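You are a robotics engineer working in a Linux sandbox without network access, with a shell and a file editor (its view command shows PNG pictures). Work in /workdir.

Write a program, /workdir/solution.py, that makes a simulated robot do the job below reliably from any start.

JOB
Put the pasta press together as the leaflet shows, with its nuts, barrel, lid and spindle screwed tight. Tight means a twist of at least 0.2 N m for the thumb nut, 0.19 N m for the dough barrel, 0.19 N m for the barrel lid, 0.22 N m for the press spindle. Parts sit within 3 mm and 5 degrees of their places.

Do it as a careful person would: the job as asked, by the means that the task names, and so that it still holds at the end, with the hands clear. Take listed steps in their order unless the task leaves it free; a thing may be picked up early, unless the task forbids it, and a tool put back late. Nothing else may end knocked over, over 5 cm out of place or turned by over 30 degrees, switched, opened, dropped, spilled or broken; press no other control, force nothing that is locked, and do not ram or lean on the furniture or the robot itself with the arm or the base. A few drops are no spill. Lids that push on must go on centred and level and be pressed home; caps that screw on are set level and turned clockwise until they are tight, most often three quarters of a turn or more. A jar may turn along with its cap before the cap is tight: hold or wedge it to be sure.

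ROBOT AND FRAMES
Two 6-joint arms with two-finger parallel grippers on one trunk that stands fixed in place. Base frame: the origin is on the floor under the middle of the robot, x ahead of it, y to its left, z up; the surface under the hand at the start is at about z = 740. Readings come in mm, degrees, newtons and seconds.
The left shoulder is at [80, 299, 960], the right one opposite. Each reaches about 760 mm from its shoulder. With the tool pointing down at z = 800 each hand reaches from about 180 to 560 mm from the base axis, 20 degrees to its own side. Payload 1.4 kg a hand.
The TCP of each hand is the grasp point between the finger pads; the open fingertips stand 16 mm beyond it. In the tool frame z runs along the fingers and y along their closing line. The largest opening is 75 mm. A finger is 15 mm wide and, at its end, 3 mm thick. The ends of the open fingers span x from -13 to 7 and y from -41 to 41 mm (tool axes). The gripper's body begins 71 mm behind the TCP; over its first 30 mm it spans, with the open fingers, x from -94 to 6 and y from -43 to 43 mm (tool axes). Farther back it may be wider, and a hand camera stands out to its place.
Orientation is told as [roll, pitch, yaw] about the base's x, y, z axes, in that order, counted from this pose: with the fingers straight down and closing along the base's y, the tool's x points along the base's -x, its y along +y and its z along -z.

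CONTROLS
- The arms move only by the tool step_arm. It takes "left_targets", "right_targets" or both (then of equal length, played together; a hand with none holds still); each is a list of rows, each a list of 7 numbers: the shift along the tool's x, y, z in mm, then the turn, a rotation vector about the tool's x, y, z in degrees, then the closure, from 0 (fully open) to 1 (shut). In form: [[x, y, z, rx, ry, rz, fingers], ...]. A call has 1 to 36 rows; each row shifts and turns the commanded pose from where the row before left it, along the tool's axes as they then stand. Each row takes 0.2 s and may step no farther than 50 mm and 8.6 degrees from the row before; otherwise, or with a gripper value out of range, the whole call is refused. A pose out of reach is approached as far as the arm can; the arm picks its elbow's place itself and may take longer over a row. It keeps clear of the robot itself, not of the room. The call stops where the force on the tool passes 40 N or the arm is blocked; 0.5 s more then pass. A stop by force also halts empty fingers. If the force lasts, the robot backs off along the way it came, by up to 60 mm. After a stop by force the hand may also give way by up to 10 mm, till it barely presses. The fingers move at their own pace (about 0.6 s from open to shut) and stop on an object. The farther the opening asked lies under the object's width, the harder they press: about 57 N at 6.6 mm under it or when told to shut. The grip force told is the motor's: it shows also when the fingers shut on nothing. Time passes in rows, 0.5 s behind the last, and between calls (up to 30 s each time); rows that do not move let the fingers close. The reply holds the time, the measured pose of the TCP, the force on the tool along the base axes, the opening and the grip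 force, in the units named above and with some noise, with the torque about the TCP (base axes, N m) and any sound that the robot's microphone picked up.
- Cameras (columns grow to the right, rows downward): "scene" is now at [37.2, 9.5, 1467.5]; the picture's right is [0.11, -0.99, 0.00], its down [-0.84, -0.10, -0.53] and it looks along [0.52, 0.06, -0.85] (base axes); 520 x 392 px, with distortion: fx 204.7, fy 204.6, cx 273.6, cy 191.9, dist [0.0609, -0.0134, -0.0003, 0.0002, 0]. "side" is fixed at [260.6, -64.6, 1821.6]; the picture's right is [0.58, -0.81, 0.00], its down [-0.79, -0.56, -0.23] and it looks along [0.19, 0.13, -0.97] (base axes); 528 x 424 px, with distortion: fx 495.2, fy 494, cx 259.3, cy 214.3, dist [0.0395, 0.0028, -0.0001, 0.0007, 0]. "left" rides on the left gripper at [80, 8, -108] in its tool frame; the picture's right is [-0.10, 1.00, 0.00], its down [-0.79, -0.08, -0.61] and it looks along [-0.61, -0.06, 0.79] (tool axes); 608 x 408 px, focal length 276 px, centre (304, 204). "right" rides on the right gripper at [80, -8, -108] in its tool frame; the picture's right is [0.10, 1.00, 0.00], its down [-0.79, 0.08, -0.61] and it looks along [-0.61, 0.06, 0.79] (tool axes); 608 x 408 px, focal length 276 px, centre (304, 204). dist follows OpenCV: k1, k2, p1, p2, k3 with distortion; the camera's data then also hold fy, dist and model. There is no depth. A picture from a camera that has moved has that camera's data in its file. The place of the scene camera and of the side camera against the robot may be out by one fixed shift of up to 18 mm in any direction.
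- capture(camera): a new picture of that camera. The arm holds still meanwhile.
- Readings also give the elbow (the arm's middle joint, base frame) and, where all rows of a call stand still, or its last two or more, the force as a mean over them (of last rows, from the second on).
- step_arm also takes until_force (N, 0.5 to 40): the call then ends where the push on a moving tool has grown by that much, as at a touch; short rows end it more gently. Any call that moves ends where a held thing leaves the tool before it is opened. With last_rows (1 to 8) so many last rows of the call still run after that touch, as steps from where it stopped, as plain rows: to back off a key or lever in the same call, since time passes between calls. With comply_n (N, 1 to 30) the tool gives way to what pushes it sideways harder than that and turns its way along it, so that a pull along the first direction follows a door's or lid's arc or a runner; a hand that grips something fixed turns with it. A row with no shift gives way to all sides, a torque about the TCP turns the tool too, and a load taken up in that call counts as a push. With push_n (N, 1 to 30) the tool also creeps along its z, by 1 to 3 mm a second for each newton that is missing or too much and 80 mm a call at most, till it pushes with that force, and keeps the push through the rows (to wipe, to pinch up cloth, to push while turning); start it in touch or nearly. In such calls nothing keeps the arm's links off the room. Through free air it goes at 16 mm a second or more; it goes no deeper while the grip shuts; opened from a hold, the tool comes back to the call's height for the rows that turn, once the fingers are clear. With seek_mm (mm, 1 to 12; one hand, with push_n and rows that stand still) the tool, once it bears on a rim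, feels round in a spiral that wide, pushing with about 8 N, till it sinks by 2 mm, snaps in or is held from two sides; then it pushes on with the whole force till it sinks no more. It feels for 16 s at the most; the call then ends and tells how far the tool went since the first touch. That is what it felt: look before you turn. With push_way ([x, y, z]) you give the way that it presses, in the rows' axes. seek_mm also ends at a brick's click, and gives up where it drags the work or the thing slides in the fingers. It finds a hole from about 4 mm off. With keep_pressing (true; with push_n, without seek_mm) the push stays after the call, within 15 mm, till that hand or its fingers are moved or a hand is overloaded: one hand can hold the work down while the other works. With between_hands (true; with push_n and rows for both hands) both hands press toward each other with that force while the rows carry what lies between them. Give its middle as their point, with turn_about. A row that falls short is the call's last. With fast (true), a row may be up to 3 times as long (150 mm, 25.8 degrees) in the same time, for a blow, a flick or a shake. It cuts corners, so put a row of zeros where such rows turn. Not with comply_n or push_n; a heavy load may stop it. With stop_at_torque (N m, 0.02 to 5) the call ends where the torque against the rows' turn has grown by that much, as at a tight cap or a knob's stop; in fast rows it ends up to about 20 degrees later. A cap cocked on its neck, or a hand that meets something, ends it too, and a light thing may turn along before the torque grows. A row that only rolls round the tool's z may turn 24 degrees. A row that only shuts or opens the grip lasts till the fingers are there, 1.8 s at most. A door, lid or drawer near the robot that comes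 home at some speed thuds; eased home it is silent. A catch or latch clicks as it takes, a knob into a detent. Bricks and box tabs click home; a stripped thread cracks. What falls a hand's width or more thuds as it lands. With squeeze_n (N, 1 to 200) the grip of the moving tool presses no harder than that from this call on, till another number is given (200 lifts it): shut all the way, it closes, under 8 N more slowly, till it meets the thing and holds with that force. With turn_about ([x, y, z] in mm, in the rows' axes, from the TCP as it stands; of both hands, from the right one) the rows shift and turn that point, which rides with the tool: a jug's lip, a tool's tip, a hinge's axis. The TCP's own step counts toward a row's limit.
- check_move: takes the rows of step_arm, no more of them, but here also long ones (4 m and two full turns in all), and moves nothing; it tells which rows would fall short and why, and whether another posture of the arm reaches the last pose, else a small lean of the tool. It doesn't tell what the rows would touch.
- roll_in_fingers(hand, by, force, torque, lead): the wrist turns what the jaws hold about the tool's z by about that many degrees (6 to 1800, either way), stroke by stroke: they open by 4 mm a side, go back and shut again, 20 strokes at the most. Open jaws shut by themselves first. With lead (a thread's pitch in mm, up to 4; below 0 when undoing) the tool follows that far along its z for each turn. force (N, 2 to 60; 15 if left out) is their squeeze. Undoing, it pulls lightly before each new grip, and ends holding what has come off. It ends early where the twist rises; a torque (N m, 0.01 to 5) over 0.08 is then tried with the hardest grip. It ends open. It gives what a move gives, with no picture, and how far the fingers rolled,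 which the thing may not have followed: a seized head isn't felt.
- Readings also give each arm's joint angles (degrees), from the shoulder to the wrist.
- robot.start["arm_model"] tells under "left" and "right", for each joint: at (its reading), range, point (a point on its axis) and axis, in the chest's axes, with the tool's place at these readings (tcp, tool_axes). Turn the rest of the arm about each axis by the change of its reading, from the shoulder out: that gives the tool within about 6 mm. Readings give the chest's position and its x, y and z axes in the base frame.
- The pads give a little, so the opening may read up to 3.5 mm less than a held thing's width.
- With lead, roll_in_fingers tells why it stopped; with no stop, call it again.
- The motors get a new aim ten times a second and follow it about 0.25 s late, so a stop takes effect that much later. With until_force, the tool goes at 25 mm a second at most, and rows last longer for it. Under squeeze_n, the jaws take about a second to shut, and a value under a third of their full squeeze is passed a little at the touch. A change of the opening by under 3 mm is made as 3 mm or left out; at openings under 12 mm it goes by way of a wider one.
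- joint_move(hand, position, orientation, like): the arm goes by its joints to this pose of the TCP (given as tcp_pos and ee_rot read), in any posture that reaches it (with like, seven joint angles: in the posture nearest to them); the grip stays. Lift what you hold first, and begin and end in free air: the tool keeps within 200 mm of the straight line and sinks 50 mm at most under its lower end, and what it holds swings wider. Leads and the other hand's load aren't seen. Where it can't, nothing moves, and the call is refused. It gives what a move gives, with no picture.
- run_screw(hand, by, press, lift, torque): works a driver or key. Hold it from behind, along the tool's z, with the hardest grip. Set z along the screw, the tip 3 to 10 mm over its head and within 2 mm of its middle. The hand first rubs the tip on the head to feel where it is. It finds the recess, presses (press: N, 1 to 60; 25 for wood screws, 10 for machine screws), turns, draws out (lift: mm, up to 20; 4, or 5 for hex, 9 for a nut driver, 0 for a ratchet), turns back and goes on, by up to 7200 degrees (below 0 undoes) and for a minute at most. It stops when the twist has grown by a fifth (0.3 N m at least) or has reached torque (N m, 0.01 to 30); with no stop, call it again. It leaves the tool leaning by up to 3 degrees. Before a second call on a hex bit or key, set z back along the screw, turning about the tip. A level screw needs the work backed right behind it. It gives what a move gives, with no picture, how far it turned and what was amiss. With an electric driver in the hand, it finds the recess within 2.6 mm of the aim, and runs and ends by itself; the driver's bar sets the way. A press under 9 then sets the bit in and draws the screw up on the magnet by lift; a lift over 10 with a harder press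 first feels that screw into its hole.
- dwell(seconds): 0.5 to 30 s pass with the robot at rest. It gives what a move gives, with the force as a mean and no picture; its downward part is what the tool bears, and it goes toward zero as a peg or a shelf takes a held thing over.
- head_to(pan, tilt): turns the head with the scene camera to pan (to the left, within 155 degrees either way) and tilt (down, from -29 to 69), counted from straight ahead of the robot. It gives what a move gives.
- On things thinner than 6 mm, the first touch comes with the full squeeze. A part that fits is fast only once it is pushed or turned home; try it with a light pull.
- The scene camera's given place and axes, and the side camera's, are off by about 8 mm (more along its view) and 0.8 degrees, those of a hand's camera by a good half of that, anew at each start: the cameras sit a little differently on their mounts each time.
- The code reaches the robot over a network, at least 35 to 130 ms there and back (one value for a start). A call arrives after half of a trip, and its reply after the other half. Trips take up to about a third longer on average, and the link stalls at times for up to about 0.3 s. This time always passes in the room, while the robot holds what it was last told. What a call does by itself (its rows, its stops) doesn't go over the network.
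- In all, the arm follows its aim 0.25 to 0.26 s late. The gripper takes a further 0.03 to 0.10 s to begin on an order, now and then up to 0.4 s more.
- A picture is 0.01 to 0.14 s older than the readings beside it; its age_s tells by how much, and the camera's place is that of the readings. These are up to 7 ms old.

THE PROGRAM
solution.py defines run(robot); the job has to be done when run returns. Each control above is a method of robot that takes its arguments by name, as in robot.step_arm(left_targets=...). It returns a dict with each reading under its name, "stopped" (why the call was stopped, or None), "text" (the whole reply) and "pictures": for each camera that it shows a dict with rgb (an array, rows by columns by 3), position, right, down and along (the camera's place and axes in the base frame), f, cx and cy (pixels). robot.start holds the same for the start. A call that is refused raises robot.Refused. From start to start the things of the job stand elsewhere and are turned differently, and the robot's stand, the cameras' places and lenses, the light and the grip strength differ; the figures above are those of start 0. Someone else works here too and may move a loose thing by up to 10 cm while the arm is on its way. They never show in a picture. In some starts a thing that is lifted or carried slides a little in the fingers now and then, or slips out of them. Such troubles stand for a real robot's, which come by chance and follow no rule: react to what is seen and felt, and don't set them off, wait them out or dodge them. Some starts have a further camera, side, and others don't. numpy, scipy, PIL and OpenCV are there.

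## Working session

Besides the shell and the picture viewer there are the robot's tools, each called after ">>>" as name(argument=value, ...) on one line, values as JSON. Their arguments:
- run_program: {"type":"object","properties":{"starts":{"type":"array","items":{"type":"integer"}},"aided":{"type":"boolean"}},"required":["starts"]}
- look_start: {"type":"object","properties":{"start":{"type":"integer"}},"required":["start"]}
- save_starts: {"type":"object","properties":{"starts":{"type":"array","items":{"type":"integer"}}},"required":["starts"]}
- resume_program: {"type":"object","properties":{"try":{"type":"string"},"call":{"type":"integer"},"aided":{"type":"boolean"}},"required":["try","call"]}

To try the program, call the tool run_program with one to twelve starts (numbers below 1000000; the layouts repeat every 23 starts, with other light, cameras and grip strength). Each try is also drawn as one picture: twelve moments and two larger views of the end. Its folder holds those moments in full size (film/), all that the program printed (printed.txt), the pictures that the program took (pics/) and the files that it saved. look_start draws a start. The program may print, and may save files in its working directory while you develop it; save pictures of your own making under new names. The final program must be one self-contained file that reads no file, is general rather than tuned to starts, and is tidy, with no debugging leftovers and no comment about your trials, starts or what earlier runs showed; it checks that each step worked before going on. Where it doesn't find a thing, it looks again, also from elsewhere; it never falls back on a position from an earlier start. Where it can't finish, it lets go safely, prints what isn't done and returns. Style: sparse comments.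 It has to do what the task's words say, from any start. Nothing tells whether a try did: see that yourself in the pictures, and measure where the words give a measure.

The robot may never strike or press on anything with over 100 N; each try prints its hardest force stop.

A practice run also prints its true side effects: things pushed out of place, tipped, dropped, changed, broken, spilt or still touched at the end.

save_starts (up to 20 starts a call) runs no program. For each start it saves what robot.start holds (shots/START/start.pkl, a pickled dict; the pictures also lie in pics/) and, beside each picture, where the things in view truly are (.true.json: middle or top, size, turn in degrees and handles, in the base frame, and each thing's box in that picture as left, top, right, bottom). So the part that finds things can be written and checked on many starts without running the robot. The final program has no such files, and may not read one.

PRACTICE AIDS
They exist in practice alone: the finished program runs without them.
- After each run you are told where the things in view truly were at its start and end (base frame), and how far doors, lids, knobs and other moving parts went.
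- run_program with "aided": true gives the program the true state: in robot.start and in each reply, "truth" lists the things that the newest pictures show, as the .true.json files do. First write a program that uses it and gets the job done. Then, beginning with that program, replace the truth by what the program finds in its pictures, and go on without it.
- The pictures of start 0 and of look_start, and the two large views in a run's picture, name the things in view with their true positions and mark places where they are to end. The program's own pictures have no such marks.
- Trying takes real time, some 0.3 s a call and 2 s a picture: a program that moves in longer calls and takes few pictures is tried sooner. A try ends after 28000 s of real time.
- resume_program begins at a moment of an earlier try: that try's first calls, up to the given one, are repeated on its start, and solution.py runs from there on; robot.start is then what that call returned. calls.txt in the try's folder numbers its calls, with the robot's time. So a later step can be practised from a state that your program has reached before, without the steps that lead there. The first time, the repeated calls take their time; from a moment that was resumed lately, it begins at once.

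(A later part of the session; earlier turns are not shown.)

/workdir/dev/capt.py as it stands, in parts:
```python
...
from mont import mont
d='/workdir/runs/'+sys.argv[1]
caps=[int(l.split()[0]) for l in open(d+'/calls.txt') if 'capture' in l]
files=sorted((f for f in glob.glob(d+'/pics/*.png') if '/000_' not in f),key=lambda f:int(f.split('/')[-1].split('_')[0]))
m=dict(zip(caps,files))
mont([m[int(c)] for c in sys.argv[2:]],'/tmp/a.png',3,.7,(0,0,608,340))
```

```bash
cd /workdir/runs; cat > /workdir/dev/sheet.py <<'E'
"""sheet.py run first last [every] [scale]: montage of the captures among these calls"""
import glob,cv2,sys,numpy as np
d='/workdir/runs/'+sys.argv[1]; a,b=int(sys.argv[2]),int(sys.argv[3])
ev=int(sys.argv[4]) if len(sys.argv)>4 else 1
k=float(sys.argv[5]) if len(sys.argv)>5 else .42
caps=[int(l.split()[0]) for l in open(d+'/calls.txt') if 'capture' in l]
files=sorted((f for f in glob.glob(d+'/pics/*.png') if '/000_' not in f),key=lambda f:int(f.split('/')[-1].split('_')[0]))
m=dict(zip(caps[-len(files):],files))
out=[]
for c in [c for c in m if a<=c<=b][::ev]:
    im=cv2.resize(cv2.imread(m[c])[:320,60:548],None,fx=k,fy=k,interpolation=cv2.INTER_AREA)
    cv2.putText(im,str(c),(3,15),0,.5,(0,255,255),1); out.append(im)
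n=int(1700/out[0].shape[1]); z=np.zeros_like(out[0])
cv2.imwrite('/tmp/a.png',np.vstack([np.hstack((out[i:i+n]+[z]*n)[:n]) for i in range(0,len(out),n)]))
print(len(out))
E
python /workdir/dev/sheet.py 049_start226 400 640; sed -n 1209,1504p /workdir/solution.py
```

```text
83
# ---------------------------------------------------------------- planning

PINCH = np.array([-1.0, 0, 7])  # the middle of the pads' ends, in the tool frame
HEEL = np.array([-94.0, 0, -71])  # the corner of the gripper's body

# The ways to hold each part: the height of the pinch, the width there, the opening to come with, the side of the
# fingers that the dish's middle lies on, and how far short the fingers stop.
Hold = namedtuple("Hold", "pinch width opening wall short", defaults=[0, 0])
HOLDS = dict(base=[Hold(48, 8, 34)], dish=[Hold(20, 3.6, 22, 1), Hold(20, 3.6, 22, -1)], leg=[Hold(48, 21.8, 44)],
             plate=[Hold(19.5, 51, 61)], nut=[Hold(13.5, 26.6, 48)], die=[Hold(19.5, 43, 64)],
             barrel=[Hold(58, 57.6, 75)], piston=[Hold(37, 14, 36)], lid=[Hold(13, 58, 75)],
             spindle=[Hold(48, 26, 48), Hold(44, 66, 75, short=5)])
LYING_HOLDS = dict(leg=Hold(45, 21.8, 42, short=4), barrel=Hold(52, 57.6, 75), piston=Hold(17, 44, 64),
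                   spindle=Hold(45, 66, 75, short=2))
UPENDED_PINCH = dict(nut=2, die=0, barrel=22, piston=3, lid=4)
# The heights of a part's foot over the table where it meets its place and where it sits, and how far it is led in.
Part = namedtuple("Part", "mouth seat guided")
PARTS = dict(dish=Part(17, 14, 3), leg=Part(95, 14, 81), plate=Part(95, 74, 21), nut=Part(95, 82, 0),
             die=Part(92, 82, 8), barrel=Part(92, 82, 0), piston=Part(159, 100, 38), lid=Part(159, 149, 0),
             spindle=Part(171, 145, 18))
# For each thread: its pitch and length, how far the hand turns to either side, and how far it rises to turn back.
Thread = namedtuple("Thread", "pitch length sweep lift")
THREADS = dict(nut=Thread(1.25, 7.5, 104, 0), barrel=Thread(2, 5, 104, 0), lid=Thread(2, 5, 104, 0),
               spindle=Thread(1.5, 8.3, 90, 16))
TURNED_IN = ("nut", "barrel", "lid")  # these find their threads only while they turn
TILTS = (0, 10, 20, 30, 38, 45, 51, 56, 60, 63, 66)

Grip = namedtuple("Grip", "yaw tilt hold")
Move = namedtuple("Move", "cost arm thing take put target")
NO_MOVE = Move(np.inf, *[None] * 5)


def grip_frame(foot, grip):
    """The tool's frame when it pinches an upright part."""
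    R, point, wall = pointing(grip.yaw, grip.tilt), foot + grip.hold.pinch * UP, grip.hold.wall
    if wall:
        R, point = R @ rx(-11 * wall), point - 46.9 * wall * R[:, 1]
    return frame(R, point - R @ (PINCH + grip.hold.short * UP))


def upended(T):
    """The frame that the grips on a part at T are counted in: level if it stands, else tipped as the part is."""
    if not toppled(T):
        return shift(*T[:3, 3])
    return frame(ry(180) if lean(T) > 155 else rz(heading(T[:, 2])) @ ry(lean(T)), T[:3, 3])


def tool_on(T, grip):
    return upended(T) @ grip_frame(np.zeros(3), grip)


def ease(arm, frames, gap, tubes):
    """The cost of standing at these tool frames, from the posture and the room left; inf if it cannot be."""
    cost, room = 0, 99
    for T in frames:
        q = arm.joints(T, rounds=1)
        if spare(q) < 1:
            return np.inf
        balls = arm.balls(q, T, gap)
        room = min(room, clearance(balls, tubes), 3 * (balls[:, 2] - balls[:, 3] - TABLE).min() + 5)
        cost = max(cost, 1 - ramp(spare(q), 0, 14) + (q[5] / 150) ** 2 + (q[4] / 50) ** 2)
    return cost + 4 * (1 - ramp(room, 0, 14)) ** 2 if room > 1 else np.inf


def yaws_at(arm, point):
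    return heading(point - shoulder(arm.side)) + np.arange(-96, 97, 12)


def overhung(world, thing):
    """Whether a rising part would meet the handle of the standing spindle."""
    spindle, rim = world.one("spindle"), part_balls(thing.shape, world.pose(thing))[:, :2]
    return thing is not spindle and spindle in loose_things(world) and gaps_to(world, spindle, rim).min() < 6


def plan_takes(arm, thing, tilts):
    """For each way of holding a thing, the grips that take it, as (cost, grip), the best first."""
    world, kind = arm.world, thing.kind
    T, tubes = world.pose(thing), obstacles(world, [thing])

    def cost(grip):
        G, extra = grip_frame(T[:3, 3], grip), ((grip.tilt - 10) / 28) ** 2
        near = tubes
        if by_ends(grip.hold):
            extra += 9
        elif kind == "spindle":
            extra += (wrap(grip.yaw - heading(T[:, 0]), 180) / 26) ** 4
            near = np.vstack([tubes, tubes_at(thing.shape, T)[-4:]])
        return extra + max(ease(arm, [G, backed(G, 25), backed(G, 55)], grip.hold.opening, near),
                           ease(arm, [G, raised(G, 25)], grip.hold.width, tubes))

    def by_ends(hold):
        return kind == "spindle" and hold.width > 60

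    for tilt, hold in product(() if overhung(world, thing) else tilts, HOLDS[kind]):
        yaws = heading(T[:, 1]) + np.array([0, 180]) if by_ends(hold) else yaws_at(arm, T[:3, 3])
        yield sorted((cost(grip), grip) for grip in (Grip(yaw, tilt, hold) for yaw in yaws))


def plan_move(arm, thing, targets, holds):
    """The best way for an arm to set a thing at one of the target frames, given the ways to take it."""
    world, kind, part = arm.world, thing.kind, PARTS[thing.kind]
    tubes, best = obstacles(world, [thing]), Move(np.inf, arm, thing, None, None, targets[0])

    def put_cost(grip, target, fitted):
        foot = target[:3, 3] + UP * fitted * max(part.mouth - part.seat - 9, 0)
        G = grip_frame(foot, grip)
        frames = [G, raised(G, 14)] + [backed(G, 35)] * (grip.tilt > 0)
        if fitted and kind in TURNED_IN:
            frames.append(grip_frame(foot + 8 * UP, grip._replace(yaw=heading(foot - shoulder(arm.side)))))
        elif fitted and part.guided > 9:
            deep = raised(G, 9 - part.guided)
            frames += [deep, backed(deep, 30), backed(deep, 65)]
        return ease(arm, frames, min(grip.hold.width + 10, 75), tubes)

    for takes, target in product(holds, targets):
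        fitted = target[2, 3] > TABLE + 1
        if kind == "plate":
            pairs = [(cost, take, take.yaw + heading(target[:, 0]) - take_yaw(arm, thing, take) + k)
                     for cost, take in takes for k in (0, 120, 240)]
        else:
            pairs = [(*takes[0], yaw) for yaw in yaws_at(arm, target[:3, 3])[-3 * (fitted and kind in TURNED_IN):]]
        for cost, take, yaw in pairs:
            put = take._replace(yaw=yaw)
            if cost < best.cost and (cost := cost + put_cost(put, target, fitted)) < best.cost:
                best = Move(cost, arm, thing, take, put, target)
    return best


def take_yaw(arm, thing, take):
    """The heading of a thing at the moment when it is taken."""
    T = arm.world.pose(thing)
    return heading((grip_frame(UP, take) @ T if thing is arm.held else T)[:, 0])


def cheapest(moves):
    return min(moves, key=lambda move: move.cost, default=NO_MOVE)


def plan_righting(arm, thing, spots):
    """The best move that stands a toppled part up at one of the spots, or leaves it there so that later moves can."""
    def cost(T, grip):
        G = tool_on(T, grip)
        if apply(G, HEEL)[2] < TABLE + 12:
            return np.inf
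        return ease(arm, [G, backed(G, 25), backed(G, 55)], grip.hold.opening, tubes)

    def across(tilts, hold):
        return [Grip(90 - 90 * s, s * tilt, hold) for tilt in tilts for s in (1, -1)]

    def standing(take, target):
        puts = [take._replace(yaw=yaw + 180 * (take.tilt < 0)) for yaw in yaws_at(arm, target[:3, 3])[2:-2]]
        return cheapest(Move(cost(target, put), arm, thing, take, put, target) for put in puts)

    def raising(T):
        return cheapest(end._replace(cost=end.cost + (end.cost < np.inf and cost(T, end.take))) for end in ends)

    shape, T, tubes = thing.shape, arm.world.pose(thing), obstacles(arm.world, [thing])
    hold = LYING_HOLDS.get(thing.kind, HOLDS[thing.kind][0])
    ends = [cheapest(standing(take, resting(shape, spot)) for spot in spots) for take in across(TILTS[3:9], hold)]
    if lean(T) > 155:
        hold = hold._replace(pinch=UPENDED_PINCH[thing.kind])
        takes = [min((cost(T, take := put._replace(yaw=yaw)), take, put) for yaw in range(0, 360, 15))
                 for put in across((125, 135, 142), hold)]
        best = cheapest(Move(20 + cost(T, grip) + cost(target, grip), arm, thing, grip, grip, target)
                        for grip in (Grip(yaw, 172, hold) for yaw in range(0, 360, 20))
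                        for target in (resting(shape, spot, 0, 180) for spot in spots))
    else:
        takes, best = [(cost(T, grip), grip, grip) for grip in across(range(40, 150, 10), hold)], raising(T)
    for spot, yaw in product(spots[:2], range(0, 360, 20)) if min(takes)[0] + 4 < best.cost else ():
        target = resting(shape, spot, yaw, 90)
        then = 4 + raising(target).cost
        best = cheapest([best] + [Move(first + then + cost(target, put), arm, thing, take, put, target)
                                  for first, take, put in takes if first + then < best.cost])
    return best


def trail(middle, rod, goal):
    """The ways of a rod and of the base's middle when that rod is pulled straight till the middle is at goal."""
    end = rod + goal - middle
    for _ in range(4):
        rods, tail, middles = np.linspace(rod, end, 13), rod + (middle - rod) * 1.9, []
        for p in rods:
            tail = p + (tail - p) * norm(middle - rod) * 1.9 / norm(tail - p)
            middles.append(p + (tail - p) / 1.9)
        end = end + goal - middles[-1]
    return rods, np.array(middles)


def map_cells():
    return MAP_CORNER + CELL * np.dstack(np.mgrid[:MAP_SIZE[0], :MAP_SIZE[1]])


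def cell_of(xy):
    return tuple(np.clip(np.round((xy - MAP_CORNER) / CELL).astype(int), 0, np.subtract(MAP_SIZE, 1)).T)


def free_table(world, pics):
    """For each cell of the map, how far the table round it bears nothing but known things."""
    wood = sum(pic.from_above(np.uint8(pic.colour("wood") > 128) * pic.clear, TABLE) for pic in pics)
    seen = sum(pic.from_above(pic.clear, TABLE) for pic in pics)
    free, cells = wood > np.maximum(.25 * seen, .5), map_cells()
    for thing in world.things:
        if thing.known:
            free |= norm(cells - world.pose(thing)[:2, 3], axis=2) < thing.shape.radius + 10 + .4 * thing.shape.height
    free = cv2.morphologyEx(np.uint8(free), cv2.MORPH_CLOSE, np.ones((5, 5)))
    taken = (free == 0) & (seen > .5) & (cells[..., 0] > 260)
    world.strangers = [(*xy, 0, 8, TABLE, TABLE + 50) for xy in cells[::6, ::6][
        (taken & (cv2.dilate(free, np.ones((13, 13))) > 0))[::6, ::6]]]
    return CELL * cv2.distanceTransform(np.pad(free, 1), cv2.DIST_L2, 5)[1:-1, 1:-1]


def reach(side, xy):
    return norm(xy - shoulder(side)[:2], axis=-1)


def loose_things(world):
    return [t for t in world.things if t.known and t.parent is None and t.kind != "base"]


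def strays(world):
    """The loose parts that have gone from their places."""
    return [t for t in loose_things(world) if t.kind in PARTS and t.misses >= t.patience]


def gaps_to(world, thing, points):
    """How far each point of the table lies from a thing's outline."""
    return np.min([norm(points - [x, y], axis=-1) - r for x, y, _, r, _, _ in tubes_at(thing.shape, world.pose(thing))], 0)


def corridor(world, site):
    """Where the base's middle may pass on its way to the site."""
    B = world.pose(world.one("base"))
    rod = max(apply(B, np.c_[RODS, np.zeros(3)])[:, :2], key=lambda p: (p - B[:2, 3]) @ (site - B[:2, 3]))
    return np.vstack([np.linspace(B[:2, 3], site, 13), trail(B[:2, 3], rod, site)[1]])


def in_the_way(world, way, margin=14, margin_at_end=24):
    def blocks(gaps):
        return gaps.min() < min(DISC.radius + margin, gaps[0] - 2) or gaps[-1] < DISC.radius + margin_at_end
    return [t for t in loose_things(world) if blocks(gaps_to(world, t, way))]


def plan_site(world, free):
    """Where to bring the base so that both arms can work over it with the fingers straight down."""
    middle = world.pose(world.one("base"))[:2, 3]

    def cost(site):
        way, far = corridor(world, site), [reach(side, site) for side in (1, -1)]
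        if free[cell_of(way)].min() < min(DISC.radius + 10, free[cell_of(middle)] - 3):
            return np.inf
        return (sum(dict(holder=50, spindle=6).get(t.kind, 1) for t in in_the_way(world, way))
                + max(min(far) - 360, 0) / 5 + min(max(max(far) - 405, 0) / 12, 8) + norm(site - middle) / 150)

    sites = np.mgrid[290:440:10, -300:301:10].reshape(2, -1).T.astype(float)
    return min((site for site in sites if 320 < min(reach(1, site), reach(-1, site)) < 380), key=cost)


def spare_spots(world, free, thing, near, sides, way=None):
    """Bare spots on the table for a thing, the best first; the arms on these sides are to reach them."""
    spots = np.mgrid[230:620:15, -620:540:15].reshape(2, -1).T.astype(float)
    room = np.min([free[cell_of(spots)] + 10] + [gaps_to(world, t, spots) for t in world.things
                                                 if t.known and t.parent is None and t is not thing], 0)
    press = world.pose(world.one("base"))[None, :2, 3] if way is None else way
    room = np.minimum(room, norm(spots[:, None] - press, axis=2).min(1) - DISC.radius - 25) - thing.shape.radius
    cost = 5 * (1 - ramp(room, 10, 65)) ** 2 + norm(spots - near, axis=1) / 400
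    cost += sum(np.maximum(abs(reach(side, spots) - 370) - 60, 0) / 35 for side in sides)
    return [spots[i] for i in np.argsort(cost) if room[i] > 20 and (thing.parent or norm(spots[i] - near) > 40)]


def plan_haul(arms, site):
    """The best next pull at one of the base's rods: (cost, arm, grip, the rod's way)."""
    world = arms[0].world
    base = world.one("base")
    B, tubes, best = world.pose(base), obstacles(world, [base]), (np.inf, None, None, None)
    middle, rods = B[:2, 3], apply(B, np.c_[RODS, np.zeros(3)])
    left = norm(site - middle)
    lead = np.r_[(site - middle) * 60 / left, 0]  # the soft arm is commanded this far ahead
    for short, (i, rod) in product([k for k in (0, 15, 30, 50, 80, 120, 170) if k < .7 * left], enumerate(rods)):
        if (rod[:2] - middle) @ (site - middle) < 15 * left and left - short > 70:
            continue
        way, middles = trail(middle, rod[:2], site + (middle - site) * short / left)
        if in_the_way(world, middles, 6, 6) or abs(norm(middles[-1] - site) - short) > 5:
            continue
        way, swerve = np.c_[way, np.full(len(way), rod[2])], norm(middles - np.linspace(*middles[[0, -1]], 13), axis=1).max()
        others = np.vstack([tubes] + [[*p[:2], 0, 4, TABLE, TABLE + 95] for p in np.delete(rods, i, 0)])
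        for arm, tilt, aside in product(arms, (5, 15, 25, 33, 40), range(-45, 46, 15)):
            grip = Grip(heading(way[6] - shoulder(arm.side)) + aside, tilt, HOLDS["base"][0])
            G, cost = grip_frame(rod, grip), (short > 0) + short / 80 + (tilt / 40) ** 2 + swerve / 20
            for frames, gap, near in (([G, backed(G, 30), backed(G, 60)], 34, others),
                                      ([grip_frame(p, grip) for p in way[3::3]], 30, tubes),
                                      ([grip_frame(way[-1] + lead, grip)], 8, np.array(BODY))):
                cost += ease(arm, frames, gap, near) if cost < best[0] else 0
            best = min(best, (cost, arm, grip, way), key=lambda plan: plan[0])
    return best
```

View /tmp/a.png

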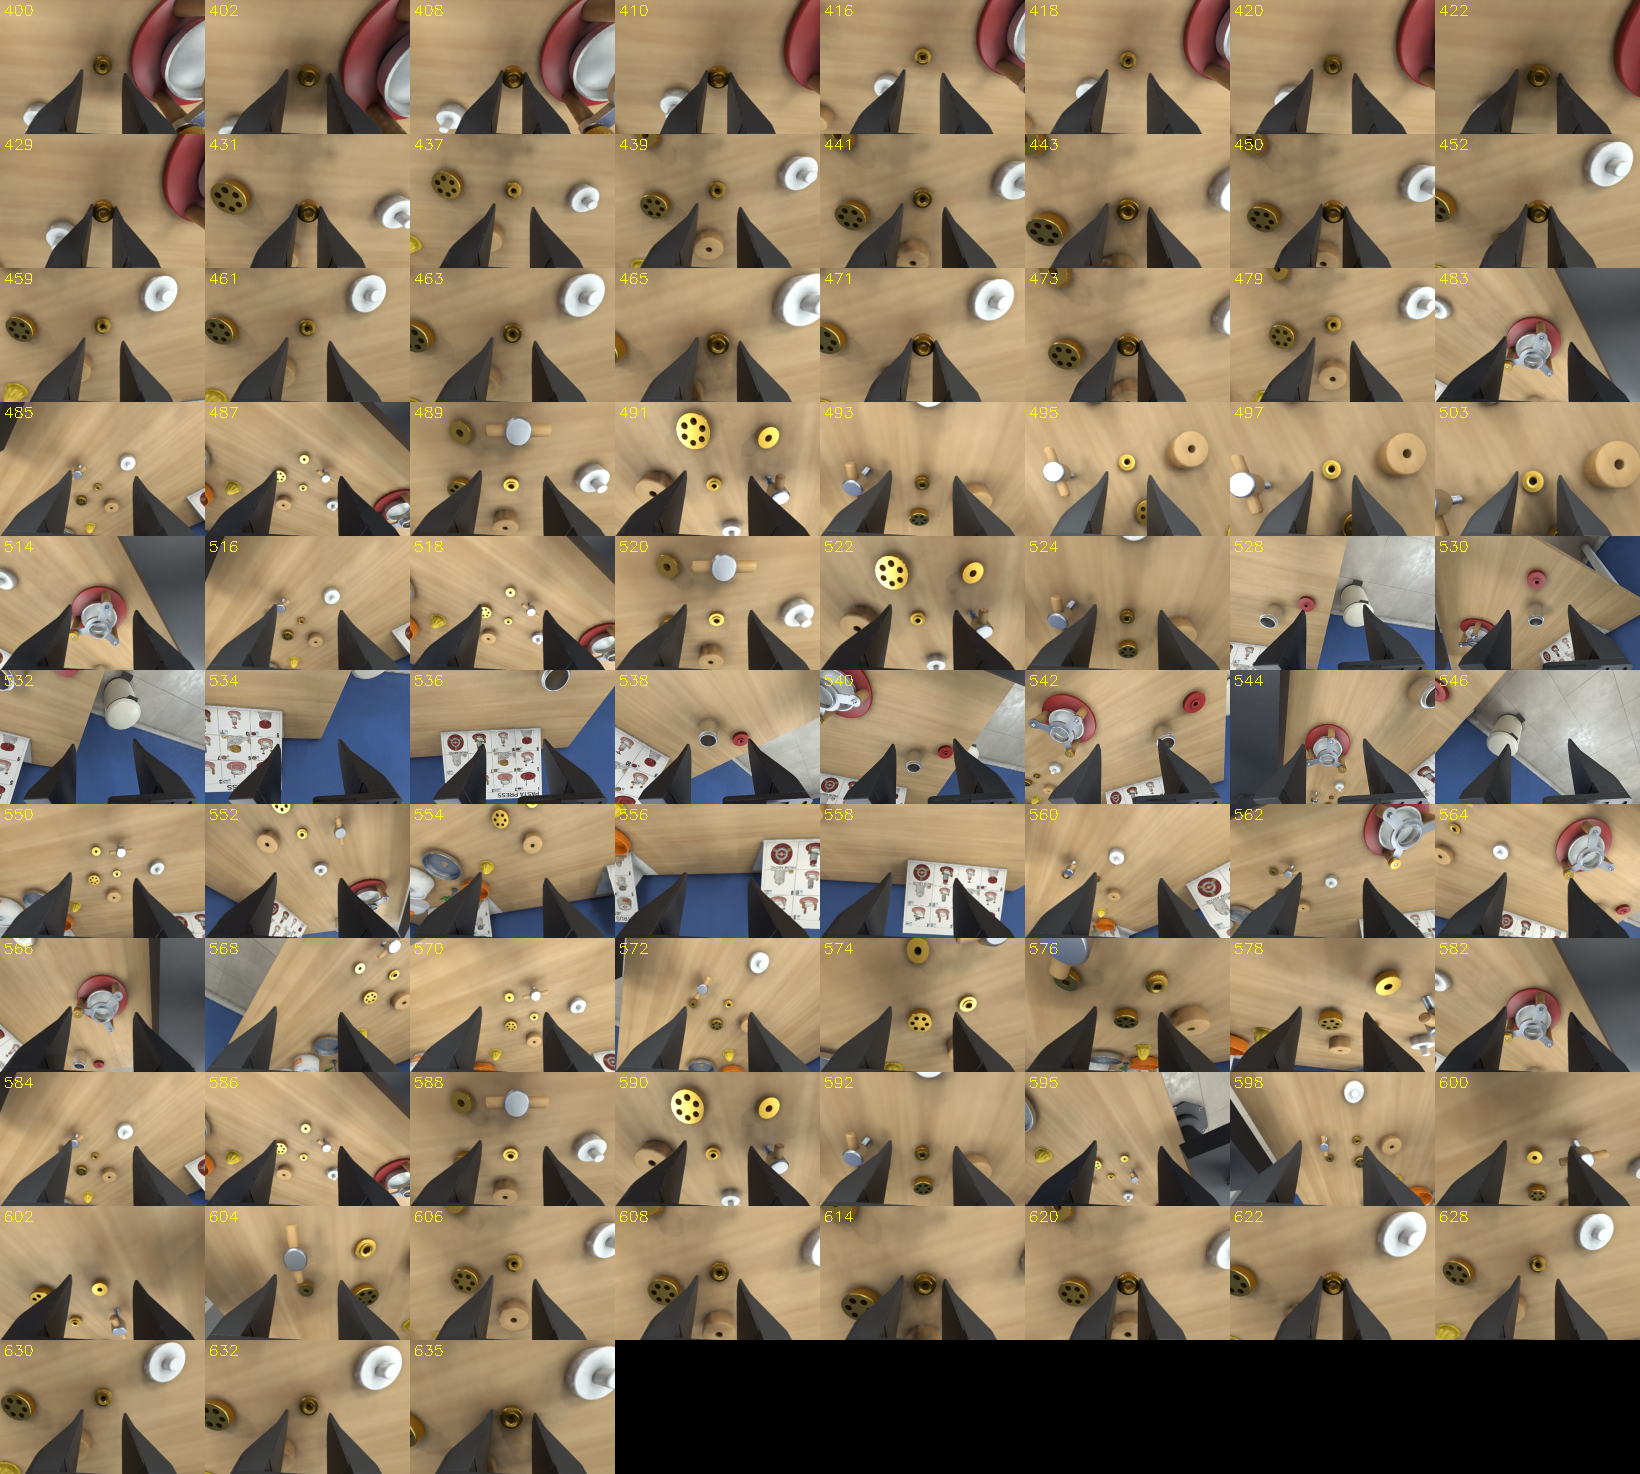

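```bash
cd /workdir; sed -n 897,1208p solution.py; cat dev/exp/x40.py
```

```text
# ---------------------------------------------------------------- clearance

@cache
def gripper_balls(gap):
    """Balls (x, y, z, radius) in the tool frame that fill the fingers, the gripper's body and the camera."""
    balls = []
    for z in (14.5, 9, 3, -4, -12, -21, -31, -42, -54):
        radius = np.interp(-z, [-15, 16, 53], [1.5, 3.2, 11.5])
        far = np.interp(-z, [-16.5, 2, 48, 64], [-3, -18, -48, -58])
        count = int((8 - far) / max(1.6 * radius, 6)) + 2
        balls += [(x, s * (gap / 2 + radius), z, radius)
                  for x in np.linspace(far + radius, 8 - radius, count) for s in (1, -1)]
    wide = max(gap / 2 + 24, 45) - 16
    balls += [(x, y, z, 17) for x in (-8, -32, -56, -79) for y in np.linspace(-wide, wide, 5) for z in (-80, -98)]
    balls += [(-44, 0, z, 42) for z in (-125, -160)] + [(20, 0, -115, 18), (48, 0, -120, 22)]
    balls += [(76, y, -116, 25) for y in (-14, 0, 14)]
    return np.array(balls)


def part_balls(shape, T):
    rims = [np.c_[circle(outer, int(np.clip(outer / 1.5, 6, 24))) + [x, y], np.zeros(int(np.clip(outer / 1.5, 6, 24)))]
            + [0, 0, z] for x, y, _, outer, foot, top in shape.tubes for z in (foot, top)]
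    points = apply(T, np.vstack(rims))
    return np.c_[points, np.zeros(len(points))]


# The robot's own stand, neck and shoulders.
BODY = [(-9831, 0, 0, 10000, 0, 861), (-60, 0, 0, 130, 0, 1500), (60, 300, 0, 65, 0, 1000), (60, -300, 0, 65, 0, 1000)]


def obstacles(world, but=()):
    """The things that are not held, as upright tubes in the base frame."""
    tubes = BODY + world.strangers
    for thing in world.things:
        if thing.known and thing not in but and thing.parent not in (1, -1):
            tubes += tubes_at(thing.shape, world.pose(thing))
    return np.array(tubes).reshape(-1, 6)


def clearance(balls, tubes):
    low, high = balls[:, :3].min(0) - 50, balls[:, :3].max(0) + 50
    tubes = tubes[(tubes[:, :2] + tubes[:, 3:4] > low[:2]).all(1) & (tubes[:, :2] - tubes[:, 3:4] < high[:2]).all(1)]
    balls = balls[balls[:, 2] - balls[:, 3] < tubes[:, 5].max(initial=0) + 30]
    if not len(balls):
        return 999.0
    r = norm(balls[:, None, :2] - tubes[:, :2], axis=2)
    across = np.maximum(r - tubes[:, 3], np.where(tubes[:, 2] > 0, tubes[:, 2] - r, -999))
    along = np.maximum(tubes[:, 4] - balls[:, 2:3], balls[:, 2:3] - tubes[:, 5])
    apart = np.hypot(np.maximum(across, 0), np.maximum(along, 0)) + np.minimum(np.maximum(across, along), 0)
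    return (apart - balls[:, 3:]).min()


def between(A, B, share):
    return frame(turn(share * turn_of(B[:3, :3] @ A[:3, :3].T)) @ A[:3, :3], (1 - share) * A[:3, 3] + share * B[:3, 3])


def raised(T, by):
    return shift(0, 0, by) @ T


def backed(T, by):
    """The tool's frame drawn back along its fingers and, the more it leans, upward."""
    return raised(T @ shift(0, 0, -by), .4 * by * norm(T[:2, 2]))


def spun(T, axis, angle):
    """The frame T turned clockwise about an upright axis."""
    return shift(*axis[:2], 0) @ frame(rz(-angle)) @ shift(*-axis[:2], 0) @ T


# ---------------------------------------------------------------- moving an arm

class Arm:
    """Moves one arm in true coordinates and works against its joints' friction."""
    PULSE_GAIN = np.array([.6, .75, .6, .55, .45, .5])
    TRAIL = np.array([.3, 1.3, 1.05, 1.4, 1.05, .95])  # how far a moving joint trails its command
    GIVE = np.array([0, .025, .07, .31, .31, .31])  # degrees for each N mm of load per degree
    WEIGHTS = dict(plate=3.5, nut=.5, die=1.5, barrel=2.5, lid=.8, spindle=1.5, dish=.5, piston=.4, leg=.1)

    def __init__(self, rig, name):
        self.rig, self.world, self.name, self.side = rig, rig.world, name, SIDES[name]
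        self.breakaway = np.array([1.05, 2.3, 1.7, 1.8, 1.55, 1.4])  # the pulse that just moves a resting joint
        self.opening, self.held, self.taken_by = 75.0, None, None
        self.q = self.aim = self.gap = self.moment = None

    def read(self, reply):
        R = Rotation.from_euler("xyz", reply[self.name + "_ee_rot"], degrees=True).as_matrix() @ DOWN
        q = inverse(self.side, frame(R, reply[self.name + "_tcp_pos"]))
        if q is None or q[2] < BEND + 8:
            j = reply[self.name + "_joint angles"]
            q = np.array([-self.side * j[0], j[1], j[3], j[4], self.side * (90 - j[5]), -self.side * j[6]])
        self.q, self.gap, self.moment = q, reply[self.name + "_finger_gap"], np.array(reply[self.name + "_moment"])
        if self.aim is None:
            self.aim = q

    def tool(self):
        return self.world.tool(self.side, self.q, self.q - self.aim)

    def joints(self, T, lag=np.zeros(6), rounds=3):
        """The readings at which the tool truly is at T; None out of reach."""
        near = T @ inv(self.tool()) @ forward(self.side, self.q)
        for _ in range(rounds):
            q = inverse(self.side, near)
            if q is None:
                return None
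            near = near @ inv(self.world.tool(self.side, q, lag)) @ T
        return inverse(self.side, near)

    def holding(self, q):
        """The command at which the joints rest at q."""
        if self.held:
            middle = apply(self.world.local(self.held), UP * self.held.shape.height / 2)
            q = q + self.GIVE * self.WEIGHTS[self.held.kind] * self.rates(middle, q)[2]
        return q - [0, .3, .15, 0, 0, 0]

    @staticmethod
    def drag(q):
        """The shoulder's friction grows as the arm stretches out."""
        return np.eye(6)[1] * 1.1 * (levers(q)[0] - .7)

    def balls(self, q, T, gap, load=None):
        elbow, first, second, nominal = links(self.side, q)
        own = gripper_balls(round(gap))
        limb = [first + k * (elbow - first) for k in (0, .2, .4, .7)] + [second]
        balls = [np.c_[apply(T, own[:, :3]), own[:, 3]], np.c_[apply(T @ inv(nominal), limb), np.full(5, 48)]]
        if load:
            balls.append(part_balls(load.shape, T @ self.world.local(load)))
        return np.vstack(balls)

    def row_count(self, start, end, most=7.8):
        D = inv(forward(self.side, start)) @ forward(self.side, end)
        return int(max(norm(D[:3, 3]) / 44, norm(turn_of(D[:3, :3])) / most, abs(end - start).max() / most)) + 1

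    def send(self, aims, opening=None, **options):
        """Plays joint aims, a row each unless they lie too far apart. Returns why it stopped, if it did.

        A new opening is set first, with the arm at rest. A pure roll gives a stop on torque its axis."""
        rows, lead = [], [self.aim + np.eye(6)[5]] * ("stop_at_torque" in options)
        for i, aim in enumerate(lead + [self.holding(self.q)] * 2 * (opening is not None) + list(aims)):
            if i == len(lead) + 1 and opening is not None:
                self.opening = opening
            aim = np.clip(aim, LOWEST - 1.7, HIGHEST + 1.7)
            count = self.row_count(self.aim, aim, 20 if options.get("fast") else 7.8)
            for q in np.linspace(self.aim, aim, count + 1)[1:]:
                D, self.aim = inv(forward(self.side, self.aim)) @ forward(self.side, q), q
                rows.append([*map(float, D[:3, 3]), *map(float, turn_of(D[:3, :3])), 1 - self.opening / 75])
        for i in range(0, len(rows), 36):
            reply = self.rig.call("step_arm", **{self.name + "_targets": rows[i:i + 36]}, **options)
            stopped = reply["stopped"] or ("out of reach" in reply["text"] and "out of reach")
            if stopped:
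                self.sync()
                return stopped
        return None

    def sync(self):
        """Makes the commanded pose known again; any stop resets it, for both arms."""
        for _ in range(5):
            self.aim = np.clip(self.q, LOWEST, HIGHEST)
            T = forward(self.side, self.aim)
            angles = Rotation.from_matrix(T[:3, :3] @ DOWN).as_euler("xyz", degrees=True)
            try:
                self.rig.call("joint_move", hand=self.name, position=T[:3, 3].tolist(), orientation=angles.tolist())
                return
            except Setback:  # too near the robot itself
                away = [*map(float, T[:3, :3].T @ [9, 0, 18]), 0, 0, 0, 1 - self.opening / 75]
                self.rig.call("step_arm", **{self.name + "_targets": [away]})
        raise Setback(f"the {self.name} arm is stuck")

    def follow(self, path, **options):
        """Goes through joint readings, each joint led by as much as it trails. Tells if the twist stopped it."""
        for _ in range(2):
            aims, at, ways = [], self.q, np.zeros(6)
            for q in path:
                ways = np.where(abs(q - at) > .04, np.sign(q - at), ways)
                aims.append(self.holding(q) + ways * (self.TRAIL + self.drag(q)))
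                at = q
            stopped = self.send(aims + aims[-1:], **options)
            if not stopped or "stop_at_torque" in options and "torque" in stopped:
                return bool(stopped)
            if stopped != "out of reach":
                break
            path = path[np.argmin([norm(q - self.q) for q in path]):]
        raise Setback(f"the {self.name} arm was stopped: {stopped}")

    def line(self, start, goal, step):
        D = inv(start) @ goal
        count = int(max(norm(D[:3, 3]) / step, norm(turn_of(D[:3, :3])) / 7)) + 1
        return [self.near(between(start, goal, k / count)) for k in range(1, count + 1)]

    def arc(self, start, axis, angle, step):
        """Joint readings that turn the tool clockwise about an upright axis, beginning gently."""
        angles = np.cumsum(np.minimum(5 * np.arange(1, 40), step))
        angles = np.sign(angle) * np.r_[angles[angles < abs(angle) - 2], abs(angle)]
        return [self.near(spun(start, axis, a)) for a in angles]

    def glide(self, goal, step=15):
        self.follow(self.line(self.tool(), goal, step))

    def near(self, T):
        """Joint readings for T or, out of reach, for a pose drawn in and leaning forward, or else the nearest."""
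        def miss(q):
            M = self.world.tool(self.side, q, np.zeros(6))
            return np.r_[M[:3, 3] - T[:3, 3], 2 * turn_of(M[:3, :3] @ T[:3, :3].T)]

        out = rz(heading(T[:3, 3] - shoulder(self.side)))
        for k in range(25):
            q = self.joints(frame(out @ ry(-2 * k) @ out.T @ T[:3, :3], T[:3, 3] - 4 * k * out[:, 0]), rounds=2)
            if spare(q) > 0:
                return q
        return least_squares(miss, np.clip(self.q, LOWEST + 1, HIGHEST - 1), bounds=(LOWEST, HIGHEST), ftol=1e-3).x

    def travel(self, goal):
        """Goes up, across and down to the goal, clear of all that is known."""
        def column(T, top):
            count = int(np.ceil((top - T[2, 3]) / 30))
            return [self.near(raised(T, by)) for by in np.linspace(0, top - T[2, 3], count + 1)]

        start, tubes, best = self.tool(), np.vstack([obstacles(self.world), (0, 0, 0, 2000, 0, TABLE - 12)]), None
        for rise in (0, 25, 50, 80, 110, 145, 180, 220):
            top = min(max(start[2, 3], goal[2, 3]) + rise, 1060)
            up, down = column(start, max(top, start[2, 3])), column(goal, max(top, goal[2, 3]))[::-1]
            way = norm(forward(self.side, up[-1])[:3, 3] - forward(self.side, down[0])[:3, 3])
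            count = int(max(way / 14, abs(up[-1] - down[0]).max() / 4)) + 1
            room = min(clearance(self.balls(q, self.world.tool(self.side, q, np.zeros(6)),
                                            max(self.gap, self.opening), self.held), tubes)
                       for q in np.linspace(up[-1], down[0], count + 1))
            if best is None or room > best[0]:
                best = room, up[1:] + list(np.linspace(up[-1], down[0], count // 3 + 2)[1:]) + down[1:]
            if room > 20 or (room > 3 and way < 15 and count < 3):
                break
        self.follow(best[1])

    def rates(self, point, q):
        """How a point on the tool and the tool's axes move with each joint."""
        T = forward(self.side, q)
        moved = [forward(self.side, q + .1 * unit) for unit in np.eye(6)]
        return np.array([np.r_[apply(M, point) - apply(T, point), turn_of(M[:3, :3] @ T[:3, :3].T)] for M in moved]).T * 10

    def pulse(self, change):
        """Moves joints by a fraction of a degree with a one-row pulse, and leaves them at rest."""
        before, wanted = self.q, abs(change) > .05
        size = np.sign(change) * wanted * (self.breakaway + self.drag(before) + np.minimum(abs(change) / self.PULSE_GAIN, 3))
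        rest = self.holding(before)
        aims = [rest + size, rest + change * wanted]
        if self.row_count(self.aim, aims[0]) + self.row_count(*aims) > 2:
            aims = [rest]
            for joints in ([1, 1, 0, 0, 0, 0], [0, 0, 1, 0, 1, 0], [0, 0, 0, 1, 0, 1]):
                aims += [aims[-1] + size * joints, aims[-1] + change * wanted * joints]
        if self.send(aims) not in (None, "out of reach"):
            raise Setback(f"the {self.name} arm was stopped")
        excess = ((self.q - before) * np.sign(change) - abs(change)) / (abs(change) + .25)
        self.breakaway = np.clip(self.breakaway - .3 * wanted * np.clip(excess, -1, 1), .8, 3)

    def settle(self, goal, point=(0, 0, 0), across=1.0, along=1.5, twist=3.0, tilt=1.2, tries=7, dip=0):
        """Brings a point on the tool to where it is with the tool at goal, or so that a dip will."""
        limits = np.array([across, across, along, tilt, tilt, twist])
        for _ in range(tries):
            T, J = self.tool(), self.rates(point, self.q)
            error = np.r_[apply(goal, point) - apply(T, point), turn_of(goal[:3, :3] @ T[:3, :3].T)]
            if dip:
                error[:2] -= J[:2, 1] * error[2] / J[2, 1]
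                error[2:] -= J[2:, 1] * -dip / J[2, 1]
            if max(norm(error[:2]) / across, *(abs(error[2:]) / limits[2:])) < 1:
                return True
            weighted, effort = J / limits[:, None], np.diag([3, 1.5, 1.8, .8, .5, .5]) ** 2
            change = np.linalg.solve(weighted.T @ weighted + effort / max(1, norm(error / limits) / 3) ** 2,
                                     weighted.T @ (error / limits))
            if abs(change).max() > 1.5:
                self.follow([self.q + change])
            else:
                self.pulse(change)
        return False

    def dip(self, depth):
        """Lowers the tool by the shoulder joint alone; the other joints rest in their friction."""
        change = np.eye(6)[1] * -depth / self.rates((0, 0, 0), self.q)[2, 1]
        self.follow(np.linspace(self.q, self.q + change, int(abs(depth) / 3) + 2)[1:])

    def relax(self):
        """Takes the command back to where the arm stands."""
        self.send([self.holding(self.q)] * 2)

    def grip(self, opening):
        self.send([], opening)

    def grips(self, slack=4.5):
        """Whether the shut fingers stand as far apart as the thing that they came for is wide."""
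        return max(self.taken_by.hold.width - slack, 1) < self.gap < self.taken_by.hold.width + 3

    def look(self):
        shot = self.rig.call("capture", camera=self.name)["pictures"][self.name]
        return Picture(shot, self.side, self.q, self.q - self.aim, self.gap)


class Rig:
    def __init__(self, robot):
        self.robot, self.world = robot, World()
        self.arms = [Arm(self, name) for name in SIDES]
        for arm in self.arms:
            arm.read(robot.start)

    def call(self, control, **arguments):
        try:
            reply = getattr(self.robot, control)(**arguments)
        except self.robot.Refused as refusal:
            raise Setback(f"{control} was refused: {refusal}") from refusal
        if "left_tcp_pos" in reply:
            for arm in self.arms:
                arm.read(reply)
        return reply


CASES = [("leg", 90), ("nut", 90), ("nut", 180), ("die", 90), ("die", 180), ("barrel", 90), ("barrel", 180), ("piston", 90),
         ("lid", 90), ("lid", 180), ("spindle", 90), ("piston", 180)]


def ALL(kind):
    return [(t["centre"], t["tilt"], round(t["yaw"])) for t in DEV["truth"] if NAME.get(t["name"]) == kind]


def run(robot):
    kind, tip = CASES[(int(os.getcwd().split("start")[-1]) - 92) % 12]
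    job = Job(robot)
    world = job.world
    DEV["cap"] = 620
    for arm in job.arms:
        arm.sync()
        arm.follow([inverse(arm.side, station(arm.side, *PARK))])
    job.persist(job.find_all)
    CHECKPOINT(job, "surveyed")
    TRACE("CASE", kind, tip)

    def cost(arm, thing, T, grip):
        G = tool_on(T, grip)
        return ease(arm, [G, backed(G, 25), backed(G, 55)], grip.hold.opening, obstacles(world, [thing]))

    flip = HOLDS[kind][0]._replace(pinch=max(SHAPES[kind].height - HOLDS[kind][0].pinch + 1.5, 2)) if kind != "piston" else Hold(3, 44, 64)

    def topple():
        moves = []
        for arm, thing in product(job.arms, world.all(kind)):
            spots = spare_spots(world, job.free, thing, world.pose(thing)[:2, 3], [arm.side])[:24:12]
            for takes in list(plan_takes(arm, thing, (30, 45))):
                first, take = takes[0]
                for spot, yaw in product(spots, range(0, 360, 20)) if first < np.inf else ():
                    target, put = raised(resting(thing.shape, spot, yaw, 90), 2 if tip == 180 else 30 if take.hold.width == 26 else 14), take._replace(yaw=0)
                    extra = tip == 180 and min(cost(a, thing, target, Grip(90 - 90 * s, s * t, flip)) for a in job.arms for s in (1, -1) for t in (125, 135))
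                    moves.append(Move(first + extra + cost(arm, thing, target, put), arm, thing, take, put, target))
        move = cheapest(moves)
        TRACE("TOPPLE", move.cost, move.take, move.target[:3, 3])
        job.take(move)
        try:
            job.set_down(move)
        except Setback as s:
            TRACE("toppling", s)
        return move.thing

    def invert(thing):
        moves, T = [], world.pose(thing)
        hold = HOLDS[kind][0]
        hold = hold._replace(pinch=max(thing.shape.height - hold.pinch + 1.5, 2))
        for arm, tilt, s in product(job.arms, (125, 135, 145), (1, -1)):
            take = Grip(90 - 90 * s, s * tilt, flip)
            first = cost(arm, thing, T, take)
            for spot, yaw in product(spare_spots(world, job.free, thing, T[:2, 3], [arm.side])[:24:12], range(0, 360, 20)) if first < np.inf else ():
                target, put = raised(resting(thing.shape, spot, 0, 180), 3), take._replace(yaw=yaw)
                moves.append(Move(first + cost(arm, thing, target, put), arm, thing, take, put, target))
        move = cheapest(moves) if moves else None
        TRACE("INVERT", move and (move.cost, move.take, move.target[:3, 3]))
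        if move and move.cost < np.inf:
            job.take(move)
            try:
                job.set_down(move)
            except Setback as s:
                TRACE("inverting", s)

    for attempt in range(3):
        try:
            if attempt:
                job.recover()
            thing = topple()
            break
        except Setback as s:
            TRACE("SETBACK", s)
    TRACE("LIES", ALL(kind))
    try:
        if tip == 180:
            if not seen(thing):
                Hands.refind(job, thing)
            invert(thing)
    except Setback as s:
        TRACE("SETBACK", s)
    TRACE("LIES", ALL(kind))
    CHECKPOINT(job, "toppled")
    world.x[thing.slot][:2] += [25, -30]
    job.busy, first = thing, [True]

    def step():
        if first:
            first.pop()
            raise Setback("test")
    try:
        job.persist(step)
    finally:
        TRACE("RESULT", kind, tip, world.pose(thing)[:3, 3], lean(world.pose(thing)), ALL(kind))
        print(kind, tip, ALL(kind))
```

```bash
cd /workdir/dev; python sheet.py 049_start226 636 991 1 .36; ls; cat build.py
```

```text
109
boxpose.py
build.py
cal.py
cal1.py
cal2.py
capt.py
crop.py
dry.py
e.py
e_big.py
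exp
fake.py
fing.py
fing2.py
geo1.py
geo2.py
geo3.py
geo4.py
harness.py
hd.py
hist.py
index.py
k1.py
k2.py
kin0.py
lib.py
lint.py
mont.py
pecks.py
refine.py
reg.py
sends.py
sends2.py
setbacks.py
sheet.py
sl.py
slips.py
solution_034.py
solution_040.py
solution_048.py
src
src_bak1
src_bak2
src_bak3
src_bak4
src_bak5
sub.py
t1.py
t10.py
t11.py
t12.py
t13.py
t14.py
t15.py
t16.py
t17.py
t18.py
t19.py
t2.py
t20.py
t21.py
t22.py
t23.py
t24.py
t25.py
t26.py
t27.py
t28.py
t29.py
t3.py
t30.py
t31.py
t32.py
t33.py
t34.py
t35.py
t36.py
t37.py
t38.py
t39.py
t4.py
t40.py
t5.py
t6.py
t7.py
t8.py
t9.py
vis0.py
zoom.py
"""build.py final | dev [experiment.py] : writes /workdir/solution.py"""
import glob,sys,re
src=''.join(open(f).read() for f in sorted(glob.glob('/workdir/dev/src/[a-z]_*.py')))
if sys.argv[1]=='final':
    src=''.join(l for l in src.splitlines(True) if not re.match(r'\s*(TRACE|SHOW|CHECKPOINT)\(',l))
    assert not re.search('TRACE|SHOW|CHECKPOINT|TRUTH',src)
else:
    src+=open('/workdir/dev/harness.py').read()
    if len(sys.argv)>2: src+='\n\n'+open(sys.argv[2]).read()
    src+='\n\nrun = guarded(run)\n'
compile(src,'solution.py','exec')
open('/workdir/solution.py','w').write(src)
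```

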